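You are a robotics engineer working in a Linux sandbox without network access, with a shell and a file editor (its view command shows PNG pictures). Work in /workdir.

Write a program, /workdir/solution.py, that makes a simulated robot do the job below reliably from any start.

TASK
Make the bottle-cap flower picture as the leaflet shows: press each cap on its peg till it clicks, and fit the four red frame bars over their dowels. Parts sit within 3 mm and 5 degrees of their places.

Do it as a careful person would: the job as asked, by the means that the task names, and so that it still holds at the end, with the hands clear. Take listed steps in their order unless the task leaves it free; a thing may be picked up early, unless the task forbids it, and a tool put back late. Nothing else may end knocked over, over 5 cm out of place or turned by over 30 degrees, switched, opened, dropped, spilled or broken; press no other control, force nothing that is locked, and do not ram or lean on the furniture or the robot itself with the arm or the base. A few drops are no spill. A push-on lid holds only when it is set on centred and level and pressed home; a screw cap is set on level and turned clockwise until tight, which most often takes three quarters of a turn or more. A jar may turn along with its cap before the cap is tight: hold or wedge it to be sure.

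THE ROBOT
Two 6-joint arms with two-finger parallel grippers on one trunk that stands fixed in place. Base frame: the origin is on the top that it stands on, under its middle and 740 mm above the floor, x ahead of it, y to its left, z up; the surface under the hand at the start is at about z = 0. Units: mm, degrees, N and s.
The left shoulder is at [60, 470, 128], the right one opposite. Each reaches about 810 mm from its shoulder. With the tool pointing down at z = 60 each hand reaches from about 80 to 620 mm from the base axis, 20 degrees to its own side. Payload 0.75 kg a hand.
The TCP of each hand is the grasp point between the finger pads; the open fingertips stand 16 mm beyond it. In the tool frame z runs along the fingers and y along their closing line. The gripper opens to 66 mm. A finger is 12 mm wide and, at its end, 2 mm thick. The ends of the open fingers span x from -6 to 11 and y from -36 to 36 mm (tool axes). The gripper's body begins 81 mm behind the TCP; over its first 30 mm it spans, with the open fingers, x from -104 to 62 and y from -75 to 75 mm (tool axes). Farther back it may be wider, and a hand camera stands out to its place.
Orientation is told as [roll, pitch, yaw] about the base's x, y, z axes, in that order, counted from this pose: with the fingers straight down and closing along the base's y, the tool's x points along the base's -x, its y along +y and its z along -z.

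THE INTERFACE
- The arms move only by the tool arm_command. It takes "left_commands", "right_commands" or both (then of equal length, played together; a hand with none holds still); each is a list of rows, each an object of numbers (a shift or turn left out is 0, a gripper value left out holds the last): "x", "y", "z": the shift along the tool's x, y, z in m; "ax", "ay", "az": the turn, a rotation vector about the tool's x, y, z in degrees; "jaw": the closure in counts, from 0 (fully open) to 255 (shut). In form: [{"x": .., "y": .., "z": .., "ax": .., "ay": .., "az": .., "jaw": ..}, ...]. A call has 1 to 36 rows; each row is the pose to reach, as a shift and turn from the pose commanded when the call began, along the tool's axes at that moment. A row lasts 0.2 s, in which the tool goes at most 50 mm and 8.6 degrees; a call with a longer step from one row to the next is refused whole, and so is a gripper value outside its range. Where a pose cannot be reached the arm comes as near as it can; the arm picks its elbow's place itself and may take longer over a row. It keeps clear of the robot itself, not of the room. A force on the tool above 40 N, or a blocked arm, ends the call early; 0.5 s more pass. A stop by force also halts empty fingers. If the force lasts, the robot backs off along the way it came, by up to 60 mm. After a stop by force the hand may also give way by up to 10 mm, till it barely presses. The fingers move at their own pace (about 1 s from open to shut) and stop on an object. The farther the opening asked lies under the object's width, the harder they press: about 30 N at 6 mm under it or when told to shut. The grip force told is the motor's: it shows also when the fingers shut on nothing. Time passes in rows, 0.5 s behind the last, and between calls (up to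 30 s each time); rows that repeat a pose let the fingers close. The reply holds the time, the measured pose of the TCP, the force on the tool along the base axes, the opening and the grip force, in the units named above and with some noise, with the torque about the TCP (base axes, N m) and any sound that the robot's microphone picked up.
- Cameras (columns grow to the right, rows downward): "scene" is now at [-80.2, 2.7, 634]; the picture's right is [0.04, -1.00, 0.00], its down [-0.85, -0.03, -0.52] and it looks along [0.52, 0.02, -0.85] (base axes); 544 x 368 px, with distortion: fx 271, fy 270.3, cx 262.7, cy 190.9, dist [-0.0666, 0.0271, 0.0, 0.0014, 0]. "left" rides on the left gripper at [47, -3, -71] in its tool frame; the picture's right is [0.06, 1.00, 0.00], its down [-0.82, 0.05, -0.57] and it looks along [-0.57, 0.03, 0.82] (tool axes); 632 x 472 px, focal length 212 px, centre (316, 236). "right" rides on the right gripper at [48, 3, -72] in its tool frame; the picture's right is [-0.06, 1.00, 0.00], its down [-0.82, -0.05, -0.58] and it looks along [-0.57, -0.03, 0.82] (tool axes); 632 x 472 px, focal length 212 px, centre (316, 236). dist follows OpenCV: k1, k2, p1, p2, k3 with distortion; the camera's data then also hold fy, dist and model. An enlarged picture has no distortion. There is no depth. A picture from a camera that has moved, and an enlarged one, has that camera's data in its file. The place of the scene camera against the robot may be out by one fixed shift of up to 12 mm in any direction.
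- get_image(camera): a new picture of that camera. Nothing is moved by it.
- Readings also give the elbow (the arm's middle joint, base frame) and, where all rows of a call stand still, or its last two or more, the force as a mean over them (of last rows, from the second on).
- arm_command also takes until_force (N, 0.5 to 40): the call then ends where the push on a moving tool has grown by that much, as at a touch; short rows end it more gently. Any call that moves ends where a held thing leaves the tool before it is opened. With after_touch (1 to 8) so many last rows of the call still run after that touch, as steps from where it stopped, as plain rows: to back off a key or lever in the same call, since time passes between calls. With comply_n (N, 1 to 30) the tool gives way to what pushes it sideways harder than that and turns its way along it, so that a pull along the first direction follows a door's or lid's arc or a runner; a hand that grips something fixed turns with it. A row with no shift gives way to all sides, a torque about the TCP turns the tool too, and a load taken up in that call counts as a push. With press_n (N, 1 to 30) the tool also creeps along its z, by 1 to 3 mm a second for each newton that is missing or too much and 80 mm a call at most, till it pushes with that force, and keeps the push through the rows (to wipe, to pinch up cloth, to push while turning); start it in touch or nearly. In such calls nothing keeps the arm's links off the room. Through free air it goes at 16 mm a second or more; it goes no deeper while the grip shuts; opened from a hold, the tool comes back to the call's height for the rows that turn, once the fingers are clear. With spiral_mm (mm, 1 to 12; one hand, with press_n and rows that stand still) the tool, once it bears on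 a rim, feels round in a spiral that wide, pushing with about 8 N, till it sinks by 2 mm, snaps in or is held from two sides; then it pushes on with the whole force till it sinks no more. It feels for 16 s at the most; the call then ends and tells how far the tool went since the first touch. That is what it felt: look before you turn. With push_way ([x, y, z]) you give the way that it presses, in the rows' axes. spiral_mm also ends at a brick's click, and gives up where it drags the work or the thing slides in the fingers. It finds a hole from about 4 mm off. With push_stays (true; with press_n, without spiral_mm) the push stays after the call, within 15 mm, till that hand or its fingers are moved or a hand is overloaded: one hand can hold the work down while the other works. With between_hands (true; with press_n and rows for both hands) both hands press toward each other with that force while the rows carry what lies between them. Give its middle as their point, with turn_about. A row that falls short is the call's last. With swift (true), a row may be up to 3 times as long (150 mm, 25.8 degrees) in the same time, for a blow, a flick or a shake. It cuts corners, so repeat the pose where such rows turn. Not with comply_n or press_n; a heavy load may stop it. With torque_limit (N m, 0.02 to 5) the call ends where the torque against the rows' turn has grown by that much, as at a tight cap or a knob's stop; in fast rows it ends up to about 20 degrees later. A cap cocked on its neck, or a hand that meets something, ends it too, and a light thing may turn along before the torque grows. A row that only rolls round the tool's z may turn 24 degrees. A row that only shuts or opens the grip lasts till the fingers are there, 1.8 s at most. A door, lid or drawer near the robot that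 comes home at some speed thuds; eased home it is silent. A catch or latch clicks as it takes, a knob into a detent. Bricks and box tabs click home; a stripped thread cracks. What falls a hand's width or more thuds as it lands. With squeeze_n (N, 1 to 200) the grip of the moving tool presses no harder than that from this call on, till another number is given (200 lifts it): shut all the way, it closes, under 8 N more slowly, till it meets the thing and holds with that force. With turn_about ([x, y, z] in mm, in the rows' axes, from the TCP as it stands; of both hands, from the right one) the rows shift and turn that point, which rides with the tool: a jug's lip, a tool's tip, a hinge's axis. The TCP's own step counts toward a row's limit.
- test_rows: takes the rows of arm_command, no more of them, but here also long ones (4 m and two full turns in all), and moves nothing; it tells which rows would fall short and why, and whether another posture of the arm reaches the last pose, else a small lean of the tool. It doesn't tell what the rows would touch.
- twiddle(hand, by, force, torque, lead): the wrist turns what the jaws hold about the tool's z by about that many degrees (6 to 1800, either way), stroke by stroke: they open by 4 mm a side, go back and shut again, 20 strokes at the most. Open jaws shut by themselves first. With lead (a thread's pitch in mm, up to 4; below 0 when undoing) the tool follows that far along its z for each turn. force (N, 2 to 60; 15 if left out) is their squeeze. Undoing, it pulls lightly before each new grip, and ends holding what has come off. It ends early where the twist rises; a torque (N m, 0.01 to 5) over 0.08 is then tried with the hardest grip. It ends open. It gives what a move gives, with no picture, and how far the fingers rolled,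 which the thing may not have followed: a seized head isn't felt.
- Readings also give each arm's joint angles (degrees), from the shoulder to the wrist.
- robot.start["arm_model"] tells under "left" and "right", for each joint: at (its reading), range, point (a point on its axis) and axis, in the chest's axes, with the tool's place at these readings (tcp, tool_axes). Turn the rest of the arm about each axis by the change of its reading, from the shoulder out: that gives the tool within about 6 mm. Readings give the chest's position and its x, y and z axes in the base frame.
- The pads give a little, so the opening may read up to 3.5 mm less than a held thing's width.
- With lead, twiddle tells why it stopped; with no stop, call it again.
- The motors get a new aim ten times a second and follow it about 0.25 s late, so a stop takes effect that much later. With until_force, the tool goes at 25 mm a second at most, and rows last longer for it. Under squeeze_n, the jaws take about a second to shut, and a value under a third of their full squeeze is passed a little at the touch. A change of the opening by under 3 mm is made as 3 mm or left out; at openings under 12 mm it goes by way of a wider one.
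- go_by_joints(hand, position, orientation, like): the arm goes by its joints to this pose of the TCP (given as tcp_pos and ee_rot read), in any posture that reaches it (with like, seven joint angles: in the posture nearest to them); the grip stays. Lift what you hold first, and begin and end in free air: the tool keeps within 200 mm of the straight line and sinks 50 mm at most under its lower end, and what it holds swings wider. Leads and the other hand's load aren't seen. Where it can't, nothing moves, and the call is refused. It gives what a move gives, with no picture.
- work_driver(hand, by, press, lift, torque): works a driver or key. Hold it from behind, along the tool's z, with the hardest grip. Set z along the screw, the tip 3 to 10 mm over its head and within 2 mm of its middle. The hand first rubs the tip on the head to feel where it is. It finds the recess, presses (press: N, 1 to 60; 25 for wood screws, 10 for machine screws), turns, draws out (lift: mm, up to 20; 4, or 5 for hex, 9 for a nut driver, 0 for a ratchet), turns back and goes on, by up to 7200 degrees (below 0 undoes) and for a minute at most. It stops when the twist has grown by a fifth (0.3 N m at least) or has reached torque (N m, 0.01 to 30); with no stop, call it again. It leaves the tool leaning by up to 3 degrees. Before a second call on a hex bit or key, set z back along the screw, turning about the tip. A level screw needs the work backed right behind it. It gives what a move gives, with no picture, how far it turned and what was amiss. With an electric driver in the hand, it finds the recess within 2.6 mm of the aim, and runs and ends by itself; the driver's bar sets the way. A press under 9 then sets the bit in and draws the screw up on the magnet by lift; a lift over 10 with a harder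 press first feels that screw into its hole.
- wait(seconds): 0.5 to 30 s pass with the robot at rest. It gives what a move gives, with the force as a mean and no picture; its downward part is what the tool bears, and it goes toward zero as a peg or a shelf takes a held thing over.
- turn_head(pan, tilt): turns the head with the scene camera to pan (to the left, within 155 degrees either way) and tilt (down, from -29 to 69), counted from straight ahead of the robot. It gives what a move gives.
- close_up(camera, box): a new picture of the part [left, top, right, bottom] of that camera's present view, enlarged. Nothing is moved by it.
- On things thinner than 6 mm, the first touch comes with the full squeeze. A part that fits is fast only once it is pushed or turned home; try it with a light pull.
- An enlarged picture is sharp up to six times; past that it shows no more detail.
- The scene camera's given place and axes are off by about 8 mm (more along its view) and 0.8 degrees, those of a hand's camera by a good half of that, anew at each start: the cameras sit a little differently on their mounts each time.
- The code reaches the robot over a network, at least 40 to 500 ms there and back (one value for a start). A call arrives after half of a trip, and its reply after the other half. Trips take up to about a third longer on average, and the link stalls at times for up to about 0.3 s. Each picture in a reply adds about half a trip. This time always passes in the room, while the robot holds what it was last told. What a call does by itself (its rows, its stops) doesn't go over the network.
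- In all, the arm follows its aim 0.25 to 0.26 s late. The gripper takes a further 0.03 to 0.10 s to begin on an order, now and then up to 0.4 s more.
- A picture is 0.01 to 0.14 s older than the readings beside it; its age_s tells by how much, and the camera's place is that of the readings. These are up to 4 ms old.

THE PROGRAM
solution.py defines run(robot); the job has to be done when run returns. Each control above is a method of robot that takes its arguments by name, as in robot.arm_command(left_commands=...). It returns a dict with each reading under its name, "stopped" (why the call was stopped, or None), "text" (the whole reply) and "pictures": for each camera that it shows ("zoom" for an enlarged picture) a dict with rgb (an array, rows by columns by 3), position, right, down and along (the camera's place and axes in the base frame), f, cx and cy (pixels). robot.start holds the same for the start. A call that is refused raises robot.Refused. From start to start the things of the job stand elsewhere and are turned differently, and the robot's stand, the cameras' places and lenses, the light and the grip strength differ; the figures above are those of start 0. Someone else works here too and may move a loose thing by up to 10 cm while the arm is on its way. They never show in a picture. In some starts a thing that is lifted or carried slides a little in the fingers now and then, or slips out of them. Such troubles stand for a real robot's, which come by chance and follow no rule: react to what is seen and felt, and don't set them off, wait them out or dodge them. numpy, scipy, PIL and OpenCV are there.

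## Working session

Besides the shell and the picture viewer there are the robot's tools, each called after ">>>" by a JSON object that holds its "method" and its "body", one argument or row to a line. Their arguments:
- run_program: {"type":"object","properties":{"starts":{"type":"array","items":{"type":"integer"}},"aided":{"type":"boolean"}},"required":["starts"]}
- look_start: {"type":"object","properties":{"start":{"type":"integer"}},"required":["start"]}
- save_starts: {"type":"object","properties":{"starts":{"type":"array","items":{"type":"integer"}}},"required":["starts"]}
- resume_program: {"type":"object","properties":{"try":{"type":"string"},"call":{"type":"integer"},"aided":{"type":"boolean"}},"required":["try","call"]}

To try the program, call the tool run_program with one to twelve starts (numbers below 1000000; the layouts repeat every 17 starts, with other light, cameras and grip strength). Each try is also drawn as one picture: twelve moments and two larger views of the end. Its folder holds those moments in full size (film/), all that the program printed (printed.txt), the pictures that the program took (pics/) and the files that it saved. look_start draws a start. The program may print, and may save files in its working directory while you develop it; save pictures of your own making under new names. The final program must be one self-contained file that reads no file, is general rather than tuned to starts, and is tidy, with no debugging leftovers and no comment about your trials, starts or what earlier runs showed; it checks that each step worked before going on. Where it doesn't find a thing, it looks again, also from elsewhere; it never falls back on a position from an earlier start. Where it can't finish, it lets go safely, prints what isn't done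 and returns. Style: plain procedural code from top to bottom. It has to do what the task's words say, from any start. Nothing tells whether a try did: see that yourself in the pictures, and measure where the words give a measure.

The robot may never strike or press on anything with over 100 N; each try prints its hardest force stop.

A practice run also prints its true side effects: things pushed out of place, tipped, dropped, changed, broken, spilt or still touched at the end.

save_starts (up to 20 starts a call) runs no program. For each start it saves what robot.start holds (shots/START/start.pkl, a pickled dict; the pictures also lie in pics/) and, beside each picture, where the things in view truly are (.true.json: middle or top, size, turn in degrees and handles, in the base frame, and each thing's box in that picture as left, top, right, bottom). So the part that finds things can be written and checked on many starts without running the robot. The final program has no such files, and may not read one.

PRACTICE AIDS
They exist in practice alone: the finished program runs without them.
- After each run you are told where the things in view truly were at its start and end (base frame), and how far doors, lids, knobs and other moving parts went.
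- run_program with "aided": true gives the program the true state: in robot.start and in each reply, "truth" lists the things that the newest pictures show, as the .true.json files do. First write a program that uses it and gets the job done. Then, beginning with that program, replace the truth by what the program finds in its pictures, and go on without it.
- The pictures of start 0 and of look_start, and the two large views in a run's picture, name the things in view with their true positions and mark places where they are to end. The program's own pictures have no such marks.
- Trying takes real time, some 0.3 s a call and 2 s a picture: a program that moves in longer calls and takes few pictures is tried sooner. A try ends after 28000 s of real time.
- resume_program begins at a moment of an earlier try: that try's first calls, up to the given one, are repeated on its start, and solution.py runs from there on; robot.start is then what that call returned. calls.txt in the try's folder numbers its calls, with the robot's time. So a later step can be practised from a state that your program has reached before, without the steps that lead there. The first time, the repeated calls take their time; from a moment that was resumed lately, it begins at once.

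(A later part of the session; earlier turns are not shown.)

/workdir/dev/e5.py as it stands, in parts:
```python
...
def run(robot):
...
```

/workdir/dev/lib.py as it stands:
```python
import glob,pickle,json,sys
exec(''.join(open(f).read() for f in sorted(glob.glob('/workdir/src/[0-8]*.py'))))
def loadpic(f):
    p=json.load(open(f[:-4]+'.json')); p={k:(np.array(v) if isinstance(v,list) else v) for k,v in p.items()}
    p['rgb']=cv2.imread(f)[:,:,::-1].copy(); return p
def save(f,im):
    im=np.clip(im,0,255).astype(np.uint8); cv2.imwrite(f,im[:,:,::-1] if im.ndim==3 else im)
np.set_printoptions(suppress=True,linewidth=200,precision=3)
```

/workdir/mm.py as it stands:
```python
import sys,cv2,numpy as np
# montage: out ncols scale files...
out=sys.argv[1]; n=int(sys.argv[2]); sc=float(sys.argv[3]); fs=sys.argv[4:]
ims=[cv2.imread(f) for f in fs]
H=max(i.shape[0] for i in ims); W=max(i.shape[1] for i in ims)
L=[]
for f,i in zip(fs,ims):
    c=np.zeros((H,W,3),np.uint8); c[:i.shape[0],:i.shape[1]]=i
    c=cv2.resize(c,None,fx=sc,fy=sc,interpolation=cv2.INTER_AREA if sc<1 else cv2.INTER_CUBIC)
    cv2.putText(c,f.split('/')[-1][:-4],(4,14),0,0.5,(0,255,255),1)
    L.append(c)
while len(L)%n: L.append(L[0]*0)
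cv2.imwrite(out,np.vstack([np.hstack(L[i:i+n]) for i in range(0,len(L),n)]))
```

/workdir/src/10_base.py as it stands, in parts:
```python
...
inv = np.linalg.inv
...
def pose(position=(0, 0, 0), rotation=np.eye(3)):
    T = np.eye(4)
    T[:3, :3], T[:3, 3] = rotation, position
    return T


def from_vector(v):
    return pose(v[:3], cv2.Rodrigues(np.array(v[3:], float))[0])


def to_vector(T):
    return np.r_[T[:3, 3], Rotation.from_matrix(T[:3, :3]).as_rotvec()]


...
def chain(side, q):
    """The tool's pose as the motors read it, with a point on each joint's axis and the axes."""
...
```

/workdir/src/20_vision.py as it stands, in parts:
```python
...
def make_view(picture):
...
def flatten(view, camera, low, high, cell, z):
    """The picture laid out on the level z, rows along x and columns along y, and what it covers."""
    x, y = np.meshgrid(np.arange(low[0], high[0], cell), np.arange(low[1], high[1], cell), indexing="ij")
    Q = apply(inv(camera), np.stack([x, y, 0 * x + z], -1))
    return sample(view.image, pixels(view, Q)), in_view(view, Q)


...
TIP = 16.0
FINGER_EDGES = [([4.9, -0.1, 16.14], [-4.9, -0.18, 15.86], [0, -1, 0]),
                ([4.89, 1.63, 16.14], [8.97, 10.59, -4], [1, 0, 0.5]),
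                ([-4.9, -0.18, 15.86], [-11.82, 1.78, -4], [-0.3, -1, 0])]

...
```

>>> {"method": "run_program", "body": {
  "starts": [0,1,2,3,4,5,6,7,8]
}}

```text
start 0: the program ran to its end; ended at 82 s after 50 calls; force stops 0; side effects: none; picture: runs/009_start0/film.png
truly, at the start (base frame, mm): long frame bar middle [376.0, 196.0, 7.0], turned -1.0 degrees; long frame bar middle [320.0, -280.0, 7.0], turned -1.0 degrees; short frame bar middle [417.0, 378.0, 7.0], turned 97.0 degrees; short frame bar middle [400.0, -327.0, 7.0], turned -3.0 degrees; yellow bottle cap middle [407.0, -430.0, 7.0], turned -97.0 degrees; yellow bottle cap middle [506.0, 290.0, 7.0], turned -109.0 degrees; violet bottle cap middle [318.0, -427.0, 7.0], turned -2.0 degrees; violet bottle cap middle [222.0, 270.0, 7.0], turned 40.0 degrees; violet bottle cap middle [285.0, 250.0, 7.0], turned -93.0 degrees; violet bottle cap middle [340.0, -499.0, 7.0], turned -58.0 degrees; violet bottle cap middle [117.0, -327.0, 7.0], turned 17.0 degrees; white bottle cap middle [475.0, -222.0, 7.0], turned -1.0 degrees; white bottle cap middle [625.0, -354.0, 7.0], turned 30.0 degrees; white bottle cap middle [344.0, 310.0, 7.0], turned -132.0 degrees; white bottle cap middle [474.0, 479.0, 7.0], turned -78.0 degrees; white bottle cap middle [506.0, 77.0, 7.0], turned 180.0 degrees
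truly, at the end (base frame, mm): long frame bar middle [376.0, 196.0, 7.0], turned -1.0 degrees; long frame bar middle [320.0, -280.0, 7.0], turned -1.0 degrees; short frame bar middle [417.0, 378.0, 7.0], turned 97.0 degrees; short frame bar middle [400.0, -327.0, 7.0], turned -3.0 degrees; yellow bottle cap middle [407.0, -430.0, 7.0], turned -97.0 degrees; yellow bottle cap middle [506.0, 290.0, 7.0], turned -109.0 degrees; violet bottle cap middle [318.0, -427.0, 7.0], turned -2.0 degrees; violet bottle cap middle [222.0, 270.0, 7.0], turned 40.0 degrees; violet bottle cap middle [285.0, 250.0, 7.0], turned -93.0 degrees; violet bottle cap middle [340.0, -499.0, 7.0], turned -58.0 degrees; violet bottle cap middle [117.0, -327.0, 7.0], turned 17.0 degrees; white bottle cap middle [475.0, -222.0, 7.0], turned -1.0 degrees; white bottle cap middle [625.0, -354.0, 7.0], turned 30.0 degrees; white bottle cap middle [344.0, 310.0, 7.0], turned -132.0 degrees; white bottle cap middle [474.0, 479.0, 7.0], turned -78.0 degrees; white bottle cap middle [506.0, 77.0, 7.0], turned 180.0 degrees
board 0.9439490445859873 741 [ 3.4792e+02 -1.8900e+01  1.2600e+01  1.0000e-01 -2.6000e-01 -8.0000e-02]
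left fingers 0.6510416666666666 [-2.289 -0.287  1.655 -0.     0.003  0.   ]
left 0.9039685340881892 [-0.    0.25 -0.48  2.2  -0.83  0.8 ] [ 4.88 -1.07 -0.37 -0.01 -0.02  0.77]
right fingers 0.640625 [-1.522e+00  3.692e+00 -1.875e+00  1.000e-03 -3.000e-03 -0.000e+00]
right 1.1856337958322467 [-0.    0.38 -0.85 -0.14  0.97 -3.6 ] [ 3.05 -4.92  0.24  0.15  0.11 -0.18]

start 1: the program ran to its end; ended at 93 s after 50 calls; force stops 0; side effects: none; picture: runs/009_start1/film.png
truly, at the start (base frame, mm): long frame bar middle [350.0, 185.0, 7.0], turned -2.0 degrees; long frame bar middle [389.0, -233.0, 7.0], turned 1.0 degrees; short frame bar middle [371.0, 323.0, 7.0], turned -177.0 degrees; short frame bar middle [387.0, -315.0, 7.0], turned -12.0 degrees; yellow bottle cap middle [182.0, -197.0, 7.0], turned 154.0 degrees; yellow bottle cap middle [290.0, 272.0, 7.0], turned 174.0 degrees; violet bottle cap middle [573.0, -307.0, 7.0], turned -73.0 degrees; violet bottle cap middle [322.0, 376.0, 7.0], turned -133.0 degrees; violet bottle cap middle [232.0, 273.0, 7.0], turned 115.0 degrees; violet bottle cap middle [300.0, -477.0, 7.0], turned -133.0 degrees; violet bottle cap middle [602.0, -397.0, 7.0], turned 87.0 degrees; white bottle cap middle [368.0, -452.0, 7.0], turned -60.0 degrees; white bottle cap middle [447.0, -470.0, 7.0], turned 75.0 degrees; white bottle cap middle [491.0, 438.0, 7.0], turned -95.0 degrees; white bottle cap middle [372.0, 240.0, 7.0], turned -32.0 degrees; white bottle cap middle [472.0, 254.0, 7.0], turned -126.0 degrees
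truly, at the end (base frame, mm): long frame bar middle [350.0, 185.0, 7.0], turned -2.0 degrees; long frame bar middle [389.0, -233.0, 7.0], turned 1.0 degrees; short frame bar middle [371.0, 323.0, 7.0], turned -177.0 degrees; short frame bar middle [311.0, -359.0, 7.0], turned -11.0 degrees; yellow bottle cap middle [182.0, -197.0, 7.0], turned 154.0 degrees; yellow bottle cap middle [290.0, 272.0, 7.0], turned 174.0 degrees; violet bottle cap middle [573.0, -307.0, 7.0], turned -73.0 degrees; violet bottle cap middle [322.0, 376.0, 7.0], turned -133.0 degrees; violet bottle cap middle [232.0, 273.0, 7.0], turned 115.0 degrees; violet bottle cap middle [300.0, -477.0, 7.0], turned -133.0 degrees; violet bottle cap middle [602.0, -397.0, 7.0], turned 87.0 degrees; white bottle cap middle [368.0, -452.0, 7.0], turned -60.0 degrees; white bottle cap middle [447.0, -470.0, 7.0], turned 75.0 degrees; white bottle cap middle [491.0, 438.0, 7.0], turned -95.0 degrees; white bottle cap middle [372.0, 240.0, 7.0], turned -32.0 degrees; white bottle cap middle [472.0, 254.0, 7.0], turned -126.0 degrees
board 0.9302030456852792 733 [340.5  -26.94  18.51  -0.66  -1.13  -0.56]
left fingers 0.6631578947368421 [-6.173e+00  3.830e-01  6.446e+00 -5.000e-03  0.000e+00  4.000e-03]
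left 1.0185835155056584 [-0.    0.41 -0.95  4.23 -0.53  1.71] [ 1.2  -4.34  1.7  -0.08  0.11  0.81]
right fingers 0.6510416666666666 [-1.398e+00 -2.057e+00 -7.568e+00 -1.000e-03 -0.000e+00  3.000e-03]
right 1.0776756147182895 [ 0.    0.73 -0.18 -7.37  1.75 -2.85] [-16.85  -7.22  -0.38  -0.14  -0.22   1.61]

start 2: the program ran to its end; ended at 86 s after 50 calls; force stops 0; side effects: none; picture: runs/009_start2/film.png
truly, at the start (base frame, mm): long frame bar middle [314.0, 245.0, 7.0], turned 4.0 degrees; long frame bar middle [261.0, -160.0, 7.0], turned -180.0 degrees; short frame bar middle [316.0, 306.0, 7.0], turned -3.0 degrees; short frame bar middle [229.0, -209.0, 7.0], turned 3.0 degrees; yellow bottle cap middle [231.0, -270.0, 7.0], turned 74.0 degrees; yellow bottle cap middle [298.0, 377.0, 7.0], turned 88.0 degrees; violet bottle cap middle [493.0, -225.0, 7.0], turned 117.0 degrees; violet bottle cap middle [462.0, 342.0, 7.0], turned -106.0 degrees; violet bottle cap middle [394.0, 404.0, 7.0], turned 59.0 degrees; violet bottle cap middle [166.0, -356.0, 7.0], turned -28.0 degrees; violet bottle cap middle [189.0, -451.0, 7.0], turned 96.0 degrees; white bottle cap middle [417.0, -448.0, 7.0], turned 146.0 degrees; white bottle cap middle [466.0, -152.0, 7.0], turned 22.0 degrees; white bottle cap middle [180.0, 362.0, 7.0], turned 95.0 degrees; white bottle cap middle [332.0, 436.0, 7.0], turned -88.0 degrees; white bottle cap middle [241.0, 441.0, 7.0], turned -28.0 degrees
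truly, at the end (base frame, mm): long frame bar middle [314.0, 245.0, 7.0], turned 4.0 degrees; long frame bar middle [261.0, -160.0, 7.0], turned -180.0 degrees; short frame bar middle [316.0, 306.0, 7.0], turned -3.0 degrees; short frame bar middle [229.0, -209.0, 7.0], turned 3.0 degrees; yellow bottle cap middle [231.0, -270.0, 7.0], turned 74.0 degrees; yellow bottle cap middle [298.0, 377.0, 7.0], turned 88.0 degrees; violet bottle cap middle [493.0, -225.0, 7.0], turned 117.0 degrees; violet bottle cap middle [462.0, 342.0, 7.0], turned -106.0 degrees; violet bottle cap middle [394.0, 404.0, 7.0], turned 59.0 degrees; violet bottle cap middle [166.0, -356.0, 7.0], turned -28.0 degrees; violet bottle cap middle [189.0, -451.0, 7.0], turned 96.0 degrees; white bottle cap middle [417.0, -448.0, 7.0], turned 146.0 degrees; white bottle cap middle [466.0, -152.0, 7.0], turned 22.0 degrees; white bottle cap middle [180.0, 362.0, 7.0], turned 95.0 degrees; white bottle cap middle [332.0, 436.0, 7.0], turned -88.0 degrees; white bottle cap middle [241.0, 441.0, 7.0], turned -28.0 degrees
board 0.8581907090464548 702 [ 3.033e+02  3.618e+01 -6.600e-01  2.400e-01  2.100e-01 -4.500e-01]
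left fingers 0.6979166666666666 [-6.486e+00  1.360e+00 -2.113e+00 -1.300e-02 -2.000e-03  2.000e-03]
left 0.9827851685995799 [-0.    0.82 -1.43  0.21 -0.48 -1.2 ] [ 1.77  7.08 -1.42 -0.1   0.03 -0.15]
right fingers 0.6861702127659575 [-1.0645e+01 -1.7960e+00  4.7130e+00 -1.0000e-03 -1.0000e-03 -3.0000e-03]
right 1.0051700891944328 [ 0.    1.02 -0.82 -4.78  0.8   3.  ] [-1.79  4.1  -2.25 -0.14 -0.39  0.76]

start 3: the program ran to its end; ended at 90 s after 50 calls; force stops 0; side effects: none; picture: runs/009_start3/film.png
truly, at the start (base frame, mm): long frame bar middle [389.0, 253.0, 7.0], turned -1.0 degrees; long frame bar middle [382.0, -181.0, 7.0], turned -3.0 degrees; short frame bar middle [301.0, 329.0, 7.0], turned -7.0 degrees; short frame bar middle [492.0, -301.0, 7.0], turned 170.0 degrees; yellow bottle cap middle [199.0, -271.0, 7.0], turned -150.0 degrees; yellow bottle cap middle [354.0, 503.0, 7.0], turned -69.0 degrees; violet bottle cap middle [191.0, -457.0, 7.0], turned -71.0 degrees; violet bottle cap middle [476.0, 344.0, 7.0], turned -164.0 degrees; violet bottle cap middle [391.0, 400.0, 7.0], turned 70.0 degrees; violet bottle cap middle [550.0, -386.0, 7.0], turned 142.0 degrees; violet bottle cap middle [400.0, -234.0, 7.0], turned 78.0 degrees; white bottle cap middle [343.0, -316.0, 7.0], turned 76.0 degrees; white bottle cap middle [373.0, -491.0, 7.0], turned 61.0 degrees; white bottle cap middle [466.0, 507.0, 7.0], turned 131.0 degrees; white bottle cap middle [509.0, 188.0, 7.0], turned 123.0 degrees; white bottle cap middle [440.0, 560.0, 7.0], turned 177.0 degrees
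truly, at the end (base frame, mm): long frame bar middle [389.0, 253.0, 7.0], turned -1.0 degrees; long frame bar middle [382.0, -181.0, 7.0], turned -3.0 degrees; short frame bar middle [301.0, 329.0, 7.0], turned -7.0 degrees; short frame bar middle [492.0, -301.0, 7.0], turned 170.0 degrees; yellow bottle cap middle [199.0, -271.0, 7.0], turned -150.0 degrees; yellow bottle cap middle [354.0, 503.0, 7.0], turned -69.0 degrees; violet bottle cap middle [191.0, -457.0, 7.0], turned -71.0 degrees; violet bottle cap middle [476.0, 344.0, 7.0], turned -164.0 degrees; violet bottle cap middle [391.0, 400.0, 7.0], turned 70.0 degrees; violet bottle cap middle [550.0, -386.0, 7.0], turned 142.0 degrees; violet bottle cap middle [400.0, -234.0, 7.0], turned 78.0 degrees; white bottle cap middle [343.0, -316.0, 7.0], turned 76.0 degrees; white bottle cap middle [373.0, -491.0, 7.0], turned 61.0 degrees; white bottle cap middle [466.0, 507.0, 7.0], turned 131.0 degrees; white bottle cap middle [509.0, 188.0, 7.0], turned 123.0 degrees; white bottle cap middle [440.0, 560.0, 7.0], turned 177.0 degrees
board 0.9329962073324906 738 [ 3.3603e+02  4.9410e+01  1.2710e+01  1.2300e+00  4.7000e-01 -2.1000e-01]
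left fingers 0.6875 [ 3.396e+00  3.088e+00 -5.102e+00 -3.000e-03 -2.000e-03 -3.000e-03]
left 1.1061744284549095 [ 0.   -0.01 -0.74  1.35 -0.76  1.28] [-10.86  18.54   0.71  -0.27   0.3    0.24]
right fingers 0.6458333333333334 [-5.907e+00  3.603e+00 -5.702e+00 -4.000e-03 -5.000e-03  7.000e-03]
right 1.269285821124587 [ 0.    0.23 -0.29  0.45 -1.82  0.4 ] [-14.8   13.88   1.06   0.13   0.07  -0.35]

start 4: the program ran to its end; ended at 80 s after 50 calls; force stops 0; side effects: none; picture: runs/009_start4/film.png
truly, at the start (base frame, mm): long frame bar middle [389.0, 203.0, 7.0], turned -1.0 degrees; long frame bar middle [366.0, -216.0, 7.0], turned 6.0 degrees; short frame bar middle [356.0, 249.0, 7.0], turned 1.0 degrees; short frame bar middle [231.0, -313.0, 7.0], turned 175.0 degrees; yellow bottle cap middle [199.0, -370.0, 7.0], turned 119.0 degrees; yellow bottle cap middle [337.0, 435.0, 7.0], turned 58.0 degrees; violet bottle cap middle [514.0, -380.0, 7.0], turned 44.0 degrees; violet bottle cap middle [455.0, 308.0, 7.0], turned 94.0 degrees; violet bottle cap middle [425.0, 463.0, 7.0], turned 93.0 degrees; violet bottle cap middle [370.0, -468.0, 7.0], turned 167.0 degrees; violet bottle cap middle [448.0, -450.0, 7.0], turned 6.0 degrees; white bottle cap middle [455.0, -298.0, 7.0], turned 8.0 degrees; white bottle cap middle [445.0, -514.0, 7.0], turned -117.0 degrees; white bottle cap middle [228.0, 305.0, 7.0], turned -63.0 degrees; white bottle cap middle [406.0, 380.0, 7.0], turned 132.0 degrees; white bottle cap middle [509.0, 286.0, 7.0], turned -1.0 degrees
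truly, at the end (base frame, mm): long frame bar middle [389.0, 203.0, 7.0], turned -1.0 degrees; long frame bar middle [366.0, -216.0, 7.0], turned 6.0 degrees; short frame bar middle [356.0, 249.0, 7.0], turned 1.0 degrees; short frame bar middle [231.0, -313.0, 7.0], turned 175.0 degrees; yellow bottle cap middle [199.0, -370.0, 7.0], turned 119.0 degrees; yellow bottle cap middle [337.0, 435.0, 7.0], turned 58.0 degrees; violet bottle cap middle [514.0, -380.0, 7.0], turned 44.0 degrees; violet bottle cap middle [455.0, 308.0, 7.0], turned 94.0 degrees; violet bottle cap middle [425.0, 463.0, 7.0], turned 93.0 degrees; violet bottle cap middle [370.0, -468.0, 7.0], turned 167.0 degrees; violet bottle cap middle [448.0, -450.0, 7.0], turned 6.0 degrees; white bottle cap middle [455.0, -298.0, 7.0], turned 8.0 degrees; white bottle cap middle [445.0, -514.0, 7.0], turned -117.0 degrees; white bottle cap middle [228.0, 305.0, 7.0], turned -63.0 degrees; white bottle cap middle [406.0, 380.0, 7.0], turned 132.0 degrees; white bottle cap middle [509.0, 286.0, 7.0], turned -1.0 degrees
board 0.9363867684478372 736 [353.84 -16.12  10.83   0.79  -0.49  -0.73]
left fingers 0.5208333333333334 [-1.0756e+01 -1.8450e+00 -5.8990e+00 -3.0000e-03 -1.0000e-03 -3.0000e-03]
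left 1.0659990908580215 [ 0.    0.27 -0.83 -1.84 -2.77 -3.02] [-7.23  4.7   0.12 -0.16  0.13 -1.22]
right fingers 0.5989583333333334 [ 1.431e+00  1.290e-01 -5.190e-01 -4.000e-03 -1.000e-03  1.000e-03]
right 1.0336211208343666 [-0.    0.82 -1.35 -0.65  2.01 -0.3 ] [ 9.41  1.12 -0.63  0.02 -0.01 -0.62]

start 5: the program ran to its end; ended at 75 s after 50 calls; force stops 0; side effects: none; picture: runs/009_start5/film.png
truly, at the start (base frame, mm): long frame bar middle [288.0, 192.0, 7.0], turned 7.0 degrees; long frame bar middle [329.0, -207.0, 7.0], turned -180.0 degrees; short frame bar middle [297.0, 274.0, 7.0], turned -16.0 degrees; short frame bar middle [393.0, -354.0, 7.0], turned -92.0 degrees; yellow bottle cap middle [234.0, -433.0, 7.0], turned -161.0 degrees; yellow bottle cap middle [382.0, 480.0, 7.0], turned 36.0 degrees; violet bottle cap middle [301.0, -329.0, 7.0], turned 123.0 degrees; violet bottle cap middle [453.0, 334.0, 7.0], turned 123.0 degrees; violet bottle cap middle [454.0, 277.0, 7.0], turned -38.0 degrees; violet bottle cap middle [497.0, -429.0, 7.0], turned -3.0 degrees; violet bottle cap middle [335.0, -393.0, 7.0], turned 62.0 degrees; white bottle cap middle [463.0, -300.0, 7.0], turned 178.0 degrees; white bottle cap middle [364.0, -535.0, 7.0], turned -27.0 degrees; white bottle cap middle [306.0, 392.0, 7.0], turned 173.0 degrees; white bottle cap middle [240.0, 353.0, 7.0], turned -86.0 degrees; white bottle cap middle [470.0, 386.0, 7.0], turned 96.0 degrees
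truly, at the end (base frame, mm): long frame bar middle [288.0, 192.0, 7.0], turned 7.0 degrees; long frame bar middle [329.0, -207.0, 7.0], turned -180.0 degrees; short frame bar middle [297.0, 274.0, 7.0], turned -16.0 degrees; short frame bar middle [393.0, -354.0, 7.0], turned -92.0 degrees; yellow bottle cap middle [234.0, -433.0, 7.0], turned -161.0 degrees; yellow bottle cap middle [382.0, 480.0, 7.0], turned 36.0 degrees; violet bottle cap middle [301.0, -329.0, 7.0], turned 123.0 degrees; violet bottle cap middle [453.0, 334.0, 7.0], turned 123.0 degrees; violet bottle cap middle [454.0, 277.0, 7.0], turned -38.0 degrees; violet bottle cap middle [497.0, -429.0, 7.0], turned -3.0 degrees; violet bottle cap middle [335.0, -393.0, 7.0], turned 62.0 degrees; white bottle cap middle [463.0, -300.0, 7.0], turned 178.0 degrees; white bottle cap middle [364.0, -535.0, 7.0], turned -27.0 degrees; white bottle cap middle [306.0, 392.0, 7.0], turned 173.0 degrees; white bottle cap middle [240.0, 353.0, 7.0], turned -86.0 degrees; white bottle cap middle [470.0, 386.0, 7.0], turned 96.0 degrees
board 0.9246231155778895 736 [ 3.4565e+02 -9.8700e+00 -3.9300e+00 -3.1000e-01 -6.0000e-02  4.3000e-01]
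left fingers 0.6458333333333334 [-8.497e+00  9.880e-01 -4.372e+00 -0.000e+00 -1.000e-03  2.000e-03]
left 1.0217636285919602 [ 0.    0.08 -0.34  0.2  -0.69 -2.89] [-1.9   4.19  0.05 -0.11  0.07  0.48]
right fingers 0.625 [-1.0862e+01  4.1400e-01 -1.6470e+00 -3.0000e-03 -2.0000e-03  2.0000e-03]
right 1.0505166231156984 [ 0.    0.5  -1.32 -2.34 -2.13  0.58] [-17.64   1.65  -1.11   0.14   0.11   1.1 ]

start 6: the program ran to its end; ended at 85 s after 50 calls; force stops 0; side effects: none; picture: runs/009_start6/film.png
truly, at the start (base frame, mm): long frame bar middle [356.0, 186.0, 7.0], turned 3.0 degrees; long frame bar middle [325.0, -227.0, 7.0], turned 8.0 degrees; short frame bar middle [386.0, 274.0, 7.0], turned -175.0 degrees; short frame bar middle [355.0, -292.0, 7.0], turned -1.0 degrees; yellow bottle cap middle [474.0, -375.0, 7.0], turned 111.0 degrees; yellow bottle cap middle [231.0, 462.0, 7.0], turned -101.0 degrees; violet bottle cap middle [201.0, -480.0, 7.0], turned 150.0 degrees; violet bottle cap middle [454.0, 449.0, 7.0], turned -169.0 degrees; violet bottle cap middle [498.0, 93.0, 7.0], turned -54.0 degrees; violet bottle cap middle [101.0, -314.0, 7.0], turned -39.0 degrees; violet bottle cap middle [264.0, -357.0, 7.0], turned -19.0 degrees; white bottle cap middle [561.0, -388.0, 7.0], turned -106.0 degrees; white bottle cap middle [527.0, -321.0, 7.0], turned 160.0 degrees; white bottle cap middle [438.0, 349.0, 7.0], turned -51.0 degrees; white bottle cap middle [382.0, 329.0, 7.0], turned 136.0 degrees; white bottle cap middle [369.0, 438.0, 7.0], turned 133.0 degrees
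truly, at the end (base frame, mm): long frame bar middle [356.0, 186.0, 7.0], turned 3.0 degrees; long frame bar middle [325.0, -227.0, 7.0], turned 8.0 degrees; short frame bar middle [386.0, 274.0, 7.0], turned -175.0 degrees; short frame bar middle [355.0, -292.0, 7.0], turned -1.0 degrees; yellow bottle cap middle [474.0, -375.0, 7.0], turned 111.0 degrees; yellow bottle cap middle [231.0, 462.0, 7.0], turned -101.0 degrees; violet bottle cap middle [201.0, -480.0, 7.0], turned 150.0 degrees; violet bottle cap middle [454.0, 449.0, 7.0], turned -169.0 degrees; violet bottle cap middle [498.0, 93.0, 7.0], turned -54.0 degrees; violet bottle cap middle [101.0, -314.0, 7.0], turned -39.0 degrees; violet bottle cap middle [264.0, -357.0, 7.0], turned -19.0 degrees; white bottle cap middle [561.0, -388.0, 7.0], turned -106.0 degrees; white bottle cap middle [527.0, -321.0, 7.0], turned 160.0 degrees; white bottle cap middle [438.0, 349.0, 7.0], turned -51.0 degrees; white bottle cap middle [382.0, 329.0, 7.0], turned 136.0 degrees; white bottle cap middle [369.0, 438.0, 7.0], turned 133.0 degrees
board 0.8748403575989783 685 [ 3.6387e+02 -1.7420e+01  8.8300e+00 -5.9000e-01 -5.9000e-01 -2.8000e-01]
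left fingers 0.6770833333333334 [-7.264e+00  9.260e-01  1.488e+00 -7.000e-03 -4.000e-03 -4.000e-03]
left 1.0563914268454484 [-0.    0.46 -0.44  0.69  2.85  0.89] [ 3.027e+01  1.630e+00  9.200e-01 -5.000e-02 -3.000e-02  1.100e-01]
right fingers 0.5759162303664922 [-2.541e+00 -2.475e+00  2.293e+00 -6.000e-03 -0.000e+00  2.000e-03]
right 0.9276364138253969 [-0.    0.31 -0.58 -2.08  1.37 -2.96] [16.99 -1.68 -0.1   0.06  0.07  0.34]

start 7: the program ran to its end; ended at 82 s after 50 calls; force stops 0; side effects: none; picture: runs/009_start7/film.png
truly, at the start (base frame, mm): long frame bar middle [150.0, 193.0, 7.0], turned -2.0 degrees; long frame bar middle [226.0, -226.0, 7.0], turned -4.0 degrees; short frame bar middle [159.0, 268.0, 7.0], turned -3.0 degrees; short frame bar middle [236.0, -373.0, 7.0], turned 69.0 degrees; yellow bottle cap middle [66.0, -293.0, 7.0], turned -172.0 degrees; yellow bottle cap middle [248.0, 512.0, 7.0], turned 12.0 degrees; violet bottle cap middle [465.0, -386.0, 7.0], turned -73.0 degrees; violet bottle cap middle [230.0, 313.0, 7.0], turned -6.0 degrees; violet bottle cap middle [299.0, 249.0, 7.0], turned 107.0 degrees; violet bottle cap middle [412.0, -168.0, 7.0], turned 115.0 degrees; violet bottle cap middle [482.0, -300.0, 7.0], turned 13.0 degrees; white bottle cap middle [306.0, -520.0, 7.0], turned 74.0 degrees; white bottle cap middle [399.0, -329.0, 7.0], turned -19.0 degrees; white bottle cap middle [282.0, 403.0, 7.0], turned -124.0 degrees; white bottle cap middle [108.0, 326.0, 7.0], turned 175.0 degrees; white bottle cap middle [394.0, 275.0, 7.0], turned 78.0 degrees
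truly, at the end (base frame, mm): long frame bar middle [150.0, 193.0, 7.0], turned -2.0 degrees; long frame bar middle [226.0, -226.0, 7.0], turned -4.0 degrees; short frame bar middle [159.0, 268.0, 7.0], turned -3.0 degrees; short frame bar middle [236.0, -373.0, 7.0], turned 69.0 degrees; yellow bottle cap middle [66.0, -293.0, 7.0], turned -172.0 degrees; yellow bottle cap middle [248.0, 512.0, 7.0], turned 12.0 degrees; violet bottle cap middle [465.0, -386.0, 7.0], turned -73.0 degrees; violet bottle cap middle [230.0, 313.0, 7.0], turned -6.0 degrees; violet bottle cap middle [299.0, 249.0, 7.0], turned 107.0 degrees; violet bottle cap middle [412.0, -168.0, 7.0], turned 115.0 degrees; violet bottle cap middle [482.0, -300.0, 7.0], turned 13.0 degrees; white bottle cap middle [306.0, -520.0, 7.0], turned 74.0 degrees; white bottle cap middle [399.0, -329.0, 7.0], turned -19.0 degrees; white bottle cap middle [282.0, 403.0, 7.0], turned -124.0 degrees; white bottle cap middle [108.0, 326.0, 7.0], turned 175.0 degrees; white bottle cap middle [394.0, 275.0, 7.0], turned 78.0 degrees
board 0.9557625145518044 821 [244.98  -7.16  13.31   0.46  -0.35   0.8 ]
left fingers 0.6666666666666666 [-8.531e+00  8.380e-01  4.224e+00 -4.000e-03 -1.000e-03 -0.000e+00]
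left 1.1114120050926253 [-0.    0.32 -0.43  3.3  -1.32 -0.28] [ 2.98  9.25 -0.48 -0.05 -0.13  1.93]
right fingers 0.6910994764397905 [-3.907e+00  1.908e+00  1.792e+00 -2.000e-03 -2.000e-03  5.000e-03]
right 1.000454738521083 [ 0.    0.75 -0.62 -1.14 -0.36 -1.15] [-4.22  1.06 -1.65 -0.02 -0.31  1.03]

start 8: the program ran to its end; ended at 85 s after 50 calls; force stops 0; side effects: none; picture: runs/009_start8/film.png
truly, at the start (base frame, mm): long frame bar middle [375.0, 206.0, 7.0], turned -1.0 degrees; long frame bar middle [352.0, -213.0, 7.0], turned -5.0 degrees; short frame bar middle [366.0, 254.0, 7.0], turned -6.0 degrees; short frame bar middle [265.0, -288.0, 7.0], turned 175.0 degrees; yellow bottle cap middle [478.0, -313.0, 7.0], turned 88.0 degrees; yellow bottle cap middle [371.0, 434.0, 7.0], turned 6.0 degrees; violet bottle cap middle [599.0, -375.0, 7.0], turned 48.0 degrees; violet bottle cap middle [391.0, 322.0, 7.0], turned -20.0 degrees; violet bottle cap middle [503.0, 376.0, 7.0], turned 45.0 degrees; violet bottle cap middle [204.0, -490.0, 7.0], turned -153.0 degrees; violet bottle cap middle [398.0, -456.0, 7.0], turned -75.0 degrees; white bottle cap middle [143.0, -56.0, 7.0], turned -48.0 degrees; white bottle cap middle [311.0, -373.0, 7.0], turned 132.0 degrees; white bottle cap middle [494.0, 276.0, 7.0], turned -92.0 degrees; white bottle cap middle [317.0, 460.0, 7.0], turned -52.0 degrees; white bottle cap middle [308.0, 405.0, 7.0], turned 112.0 degrees
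truly, at the end (base frame, mm): long frame bar middle [375.0, 206.0, 7.0], turned -1.0 degrees; long frame bar middle [352.0, -213.0, 7.0], turned -5.0 degrees; short frame bar middle [366.0, 254.0, 7.0], turned -6.0 degrees; short frame bar middle [265.0, -288.0, 7.0], turned 175.0 degrees; yellow bottle cap middle [478.0, -313.0, 7.0], turned 88.0 degrees; yellow bottle cap middle [371.0, 434.0, 7.0], turned 6.0 degrees; violet bottle cap middle [599.0, -375.0, 7.0], turned 48.0 degrees; violet bottle cap middle [391.0, 322.0, 7.0], turned -20.0 degrees; violet bottle cap middle [503.0, 376.0, 7.0], turned 45.0 degrees; violet bottle cap middle [204.0, -490.0, 7.0], turned -153.0 degrees; violet bottle cap middle [398.0, -456.0, 7.0], turned -75.0 degrees; white bottle cap middle [143.0, -56.0, 7.0], turned -48.0 degrees; white bottle cap middle [311.0, -373.0, 7.0], turned 132.0 degrees; white bottle cap middle [494.0, 276.0, 7.0], turned -92.0 degrees; white bottle cap middle [317.0, 460.0, 7.0], turned -52.0 degrees; white bottle cap middle [308.0, 405.0, 7.0], turned 112.0 degrees
board 0.9215442092154421 740 [ 3.2262e+02 -1.3020e+01  1.0580e+01  3.0000e-01  8.2000e-01  1.2000e-01]
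left fingers 0.75 [ 2.448e+00  2.731e+00 -9.883e+00 -0.000e+00 -3.000e-03 -5.000e-03]
left 1.0980104303586387 [ 0.    0.22 -0.3   0.28  1.33 -1.38] [-16.98   3.53   1.41  -0.18   0.1    0.16]
right fingers 0.4635416666666667 [-2.953e+00  5.311e+00 -6.677e+00  4.000e-03 -2.000e-03  1.000e-03]
right 1.038941013303915 [ 0.    0.24 -0.76  2.03 -2.35 -0.84] [-29.17  -1.72   0.07   0.15   0.1   -0.51]
```

```bash
cd /workdir; cat > dev/k13.py <<'E'
exec(open('/workdir/dev/lib.py').read())
for f in sorted(glob.glob('runs/009_start*')):
    L=pickle.load(open(f+'/log.pkl','rb'))
    for name,side in (('left',1),('right',-1)):
        S,sm,off,base,mount=L[name]
        spread=np.r_[np.radians([0.01,2.5,2.5,6,3,3]),20,20,6,np.radians([.3,.3,4]),6,6,0.3,np.radians([.6,.6,.6])]
        def misfit(z):
            x=z*spread; b=from_vector(x[6:12]); m=pose(x[12:15])@sm@from_vector([0,0,0,*x[15:]])
            e=[to_vector(inv(seen)@b@chain(side,q+x[:6])[0]@m) for q,seen in S]
            return np.r_[(np.array(e)/[.5,.5,.5,.0025,.0025,.0025]).ravel(),z]
        r=least_squares(misfit,np.zeros(18)); x=r.x*spread; C=np.sqrt(np.diag(inv(r.jac.T@r.jac)))*spread
        print(f[-7:],name[0],len(S),np.sqrt(np.mean(r.fun**2)).round(2),x[12:15].round(1),C[12:14].round(1),np.degrees(x[15:]).round(2),np.degrees(x[:6]).round(1), sm[:3,3].round(1))
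E
python3 dev/k13.py; python3 mm.py v/leaf.png 3 0.8 runs/009_start[0-8]/pics/009_zoom.png
```

```text
_start0 l 5 0.36 [ 2.4 -0.  -0. ] [0.3 0.6] [0.43 0.14 0.06] [-0.  -0.  -0.3  2.2 -0.8  0.9] [ 44.7  -3.9 -70.5]
_start0 r 5 0.38 [ 3.4  0.1 -0. ] [0.3 0.7] [-0.1   0.08 -0.1 ] [-0.  -0.2 -0.2 -0.1  0.8 -3.4] [ 46.8   6.2 -73.2]
_start1 l 5 0.3 [ 2.9 -0.2 -0. ] [0.3 0.6] [ 0.22  0.05 -0.05] [-0.   0.1 -0.7  4.2 -0.5  1.7] [ 40.9  -3.  -65.6]
_start1 r 5 0.47 [ 2.9 -0.  -0.1] [0.3 0.7] [ 0.19 -0.05 -0.17] [ 0.   0.2  0.4 -7.3  1.6 -2.7] [ 46.    0.5 -79.2]
_start2 l 5 0.29 [ 2.9 -0.4 -0. ] [0.3 0.6] [0.09 0.28 0.26] [-0.   0.2 -0.5  0.3 -0.9 -1. ] [ 41.7  -2.7 -74. ]
_start2 r 5 0.47 [ 2.7 -0.1 -0.1] [0.3 0.6] [ 0.28 -0.    0.14] [ 0.   0.6 -0.4 -4.8  0.8  3. ] [ 37.7   1.1 -67.2]
_start3 l 5 0.42 [ 3.1 -0.5 -0. ] [0.3 0.7] [0.04 0.17 0.06] [ 0.  -0.5 -0.   1.4 -1.   1.3] [ 50.6  -0.4 -77. ]
_start3 r 5 0.32 [ 3.6  0.2 -0. ] [0.3 0.6] [-0.34 -0.01  0.02] [ 0.  -0.2 -0.1  0.5 -1.6  0.4] [ 41.9   6.1 -76.7]
_start4 l 5 0.35 [ 3.  -0.2 -0. ] [0.3 0.6] [-0.04 -0.05  0.1 ] [ 0.  -0.1 -0.5 -1.8 -2.8 -2.8] [ 40.   -5.7 -75.8]
_start4 r 5 0.37 [ 2.9  0.1 -0. ] [0.3 0.7] [ 0.24 -0.01 -0.01] [-0.   0.3 -0.8 -0.6  1.9 -0.2] [ 49.3   3.3 -72.3]
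_start5 l 5 0.28 [ 3. -0. -0.] [0.3 0.6] [ 0.11 -0.09  0.07] [-0.  -0.3 -0.   0.2 -0.7 -2.7] [ 40.5  -2.4 -75.7]
_start5 r 5 0.36 [ 3.   0.4 -0. ] [0.3 0.6] [ 0.16 -0.11 -0.04] [ 0.  -0.  -0.7 -2.3 -2.3  0.7] [ 38.1   3.3 -72.5]
_start6 l 5 0.44 [ 2.9 -0.3 -0. ] [0.3 0.6] [-0.05  0.24  0.12] [-0.   0.  -0.   0.7  2.8  1. ] [ 41.1  -3.  -70. ]
_start6 r 5 0.29 [ 2.6 -0.2 -0. ] [0.3 0.6] [ 0.36  0.12 -0.05] [-0.  -0.2 -0.  -2.1  1.3 -2.8] [ 45.2   0.4 -69.5]
_start7 l 5 0.34 [ 3.2  0.  -0. ] [0.3 0.6] [0.06 0.1  0.08] [-0.  -0.2  0.2  3.3 -1.5 -0.3] [ 38.9  -1.7 -67.6]
_start7 r 5 0.38 [ 2.9 -0.2 -0. ] [0.3 0.6] [ 0.17  0.05 -0.01] [ 0.   0.1  0.3 -1.1 -0.7 -1.1] [ 43.1   4.9 -69.9]
_start8 l 5 0.29 [ 3.2 -0.  -0. ] [0.3 0.7] [-0.12  0.03  0.09] [ 0.  -0.2  0.   0.3  1.3 -1.4] [ 48.9  -0.5 -81.6]
_start8 r 5 0.48 [ 2.8  0.1 -0. ] [0.3 0.7] [ 0.22 -0.09 -0.1 ] [ 0.  -0.1 -0.4  2.  -2.5 -0.7] [ 44.8   8.1 -78.2]
```

View /workdir/v/leaf.png

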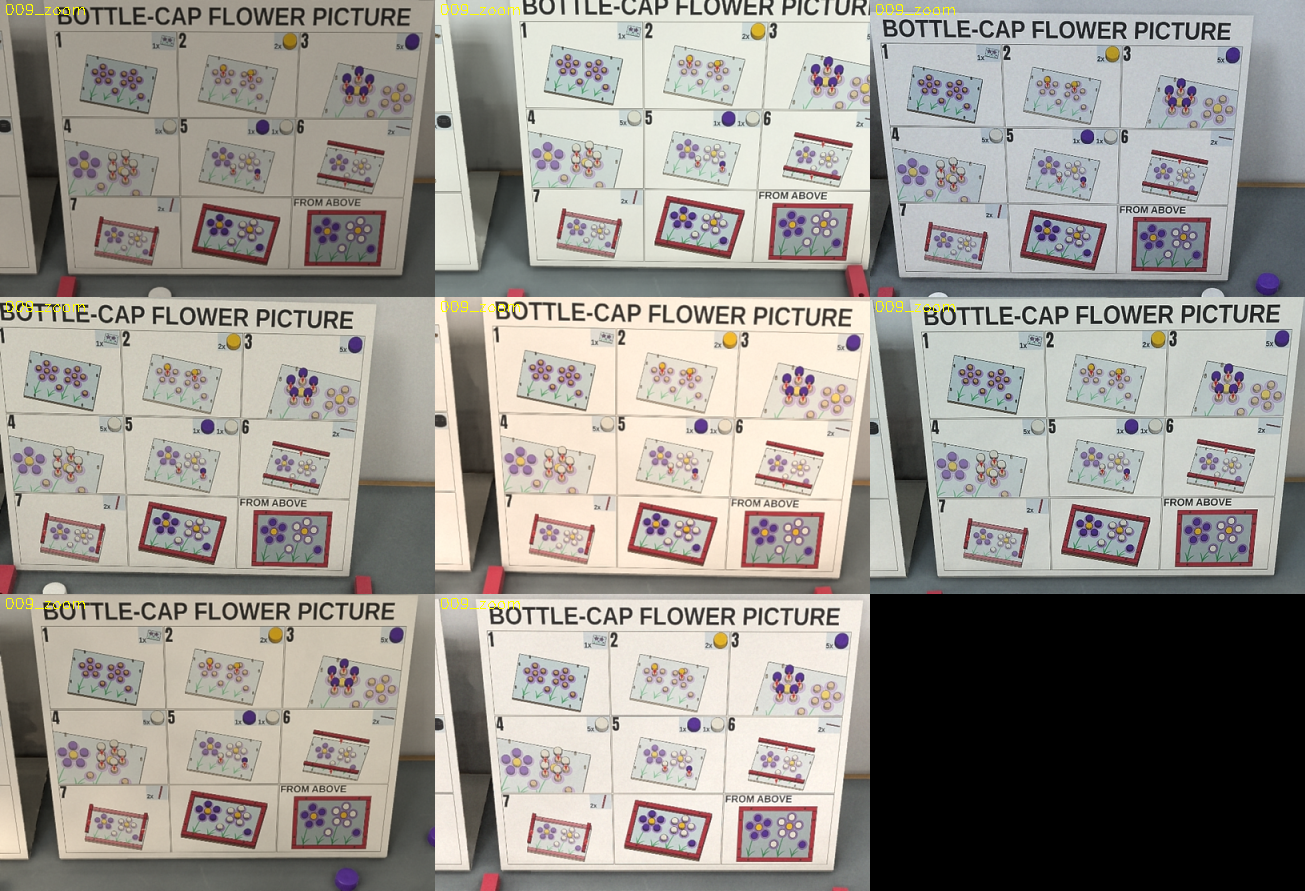

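```bash
cd /workdir; python3 - <<'E'
s=open('src/20_vision.py').read()
s=s.replace("""FINGER_EDGES = [([4.9, -0.1, 16.14], [-4.9, -0.18, 15.86], [0, -1, 0]),
                ([4.89, 1.63, 16.14], [8.97, 10.59, -4], [1, 0, 0.5]),
                ([-4.9, -0.18, 15.86], [-11.82, 1.78, -4], [-0.3, -1, 0])]""","""FINGER_EDGES = [([7.9, -0.1, 16.14], [-1.9, -0.18, 15.86], [0, -1, 0]),
                ([7.89, 1.63, 16.14], [11.97, 10.59, -4], [1, 0, 0.5]),
                ([-1.9, -0.18, 15.86], [-8.82, 1.78, -4], [-0.3, -1, 0])]""")
open('src/20_vision.py','w').write(s)
E
ls runs/009_start3/pics/*.png | tr '\n' ' '; python3 mm.py v/a.png 4 0.6 runs/009_start[1478]/pics/00[5678]_*.png
```

```text
runs/009_start3/pics/000_left.png runs/009_start3/pics/000_right.png runs/009_start3/pics/000_scene.png runs/009_start3/pics/005_scene.png runs/009_start3/pics/006_zoom.png runs/009_start3/pics/007_zoom.png runs/009_start3/pics/008_zoom.png runs/009_start3/pics/009_zoom.png runs/009_start3/pics/012_left.png runs/009_start3/pics/017_zoom.png runs/009_start3/pics/020_zoom.png runs/009_start3/pics/021_left.png runs/009_start3/pics/024_left.png runs/009_start3/pics/026_left.png runs/009_start3/pics/029_left.png runs/009_start3/pics/031_left.png runs/009_start3/pics/034_left.png runs/009_start3/pics/038_right.png runs/009_start3/pics/043_zoom.png runs/009_start3/pics/047_zoom.png runs/009_start3/pics/048_right.png runs/009_start3/pics/051_right.png runs/009_start3/pics/053_right.png runs/009_start3/pics/056_right.png runs/009_start3/pics/058_right.png runs/009_start3/pics/061_right.png 
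```

View /workdir/v/a.png

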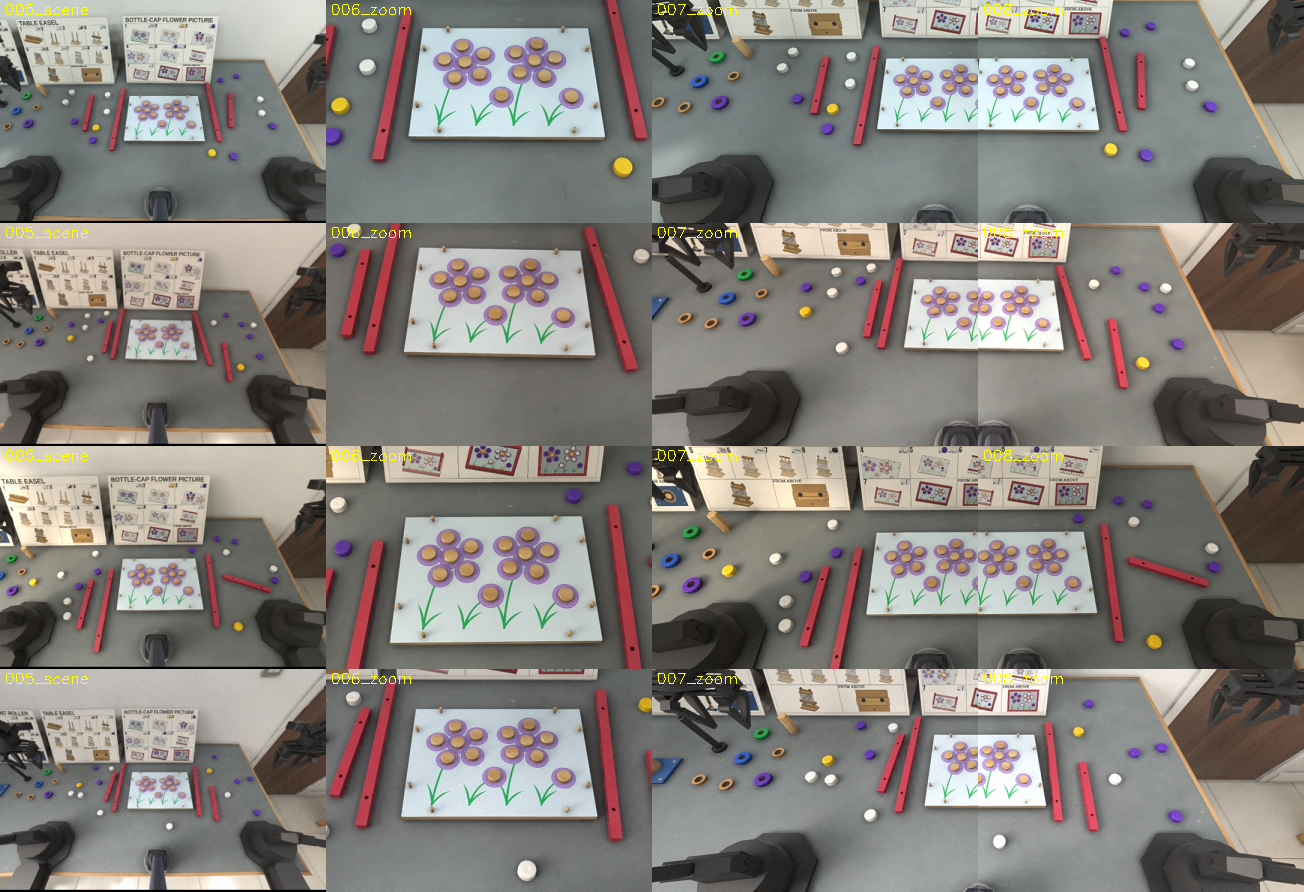

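```bash
cd /workdir; python3 - <<'E'
import glob,subprocess
fs=[]
for s in (1,3,8):
    for n in ('left','right'):
        fs+=sorted(glob.glob(f'runs/009_start{s}/pics/*_{n}.png'))[-2:]
subprocess.run(['python3','mm.py','v/a.png','4','0.6']+fs)
E
```

```text
(no output)
```

View /workdir/v/a.png

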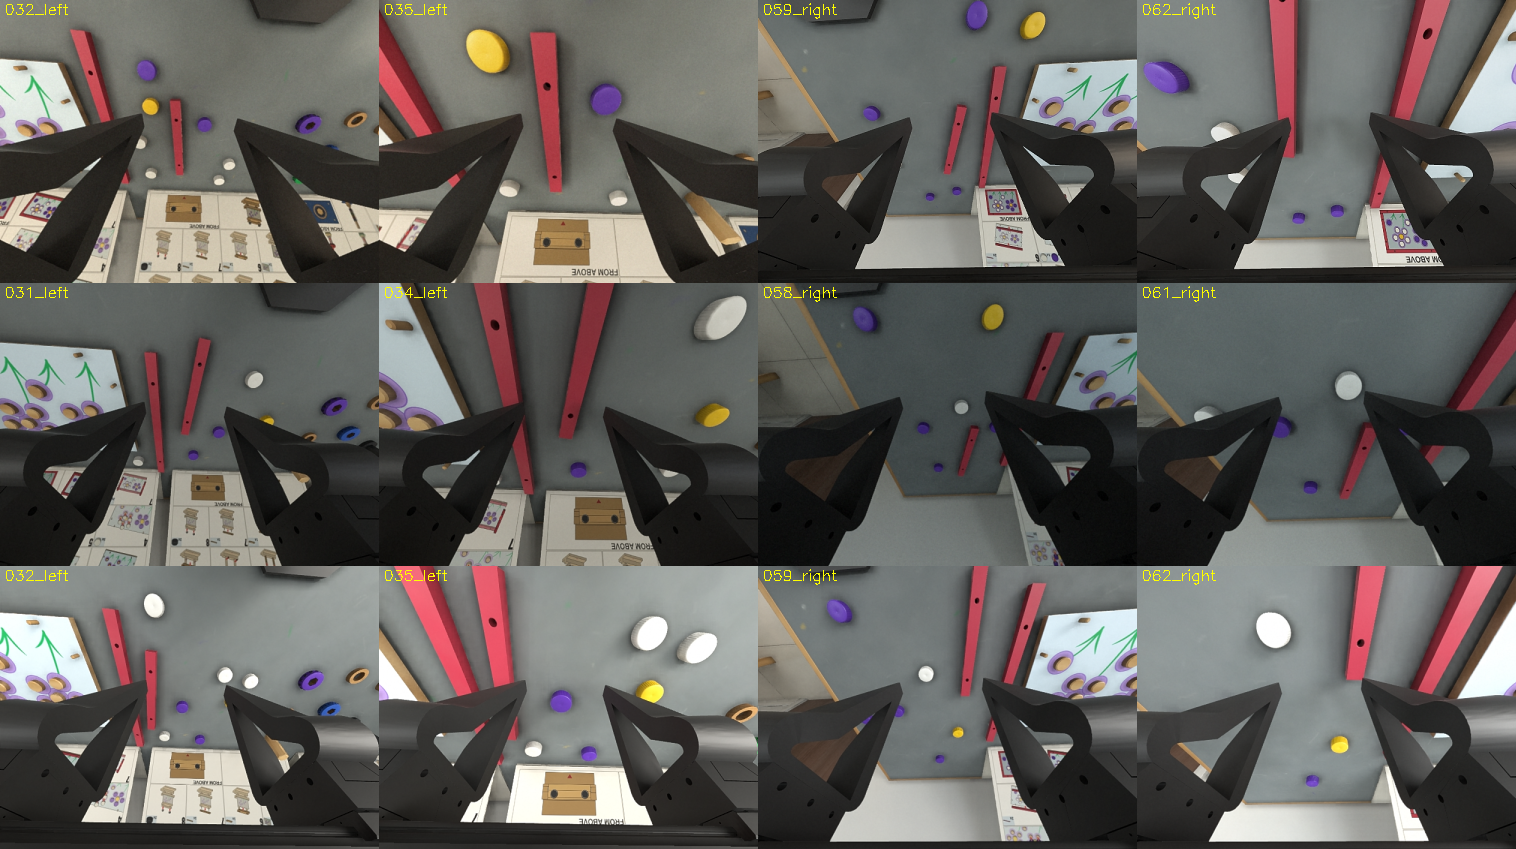

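```bash
cd /workdir; cat > dev/s1.py <<'E'
exec(open('/workdir/dev/lib.py').read())
out=[]
for s in (1,6,7,8):
    f=f'runs/009_start{s}'
    L=pickle.load(open(f+'/log.pkl','rb'))
    acc=None
    for n in (7,8,6):
        v=make_view(loadpic(f+f'/pics/00{n}_zoom.png'))
        im,seen=flatten(v,L['eye'],(0,-700),(760,800),2,0)
        tab=np.median(im[seen],0); im=im/tab*100
        acc=np.where(seen[...,None],im,0 if acc is None else acc)
    a=acc[::-1,::-1].copy()
    for x in range(0,760,100): cv2.line(a,(0,int((760-x)/2)),(8,int((760-x)/2)),(255,255,0),1)
    out.append(a); print(s,L['board'][:2,3],v.size,v.f)
save('v/a.png',np.vstack([np.hstack(out[:2]),np.hstack(out[2:])]))
E
python3 dev/s1.py
```

```text
1 [340.498 -26.939] [544 371] 688.1
6 [363.868 -17.424] [544 371] 684.0
7 [244.978  -7.157] [544 371] 688.2
8 [322.62  -13.018] [544 371] 680.9
```

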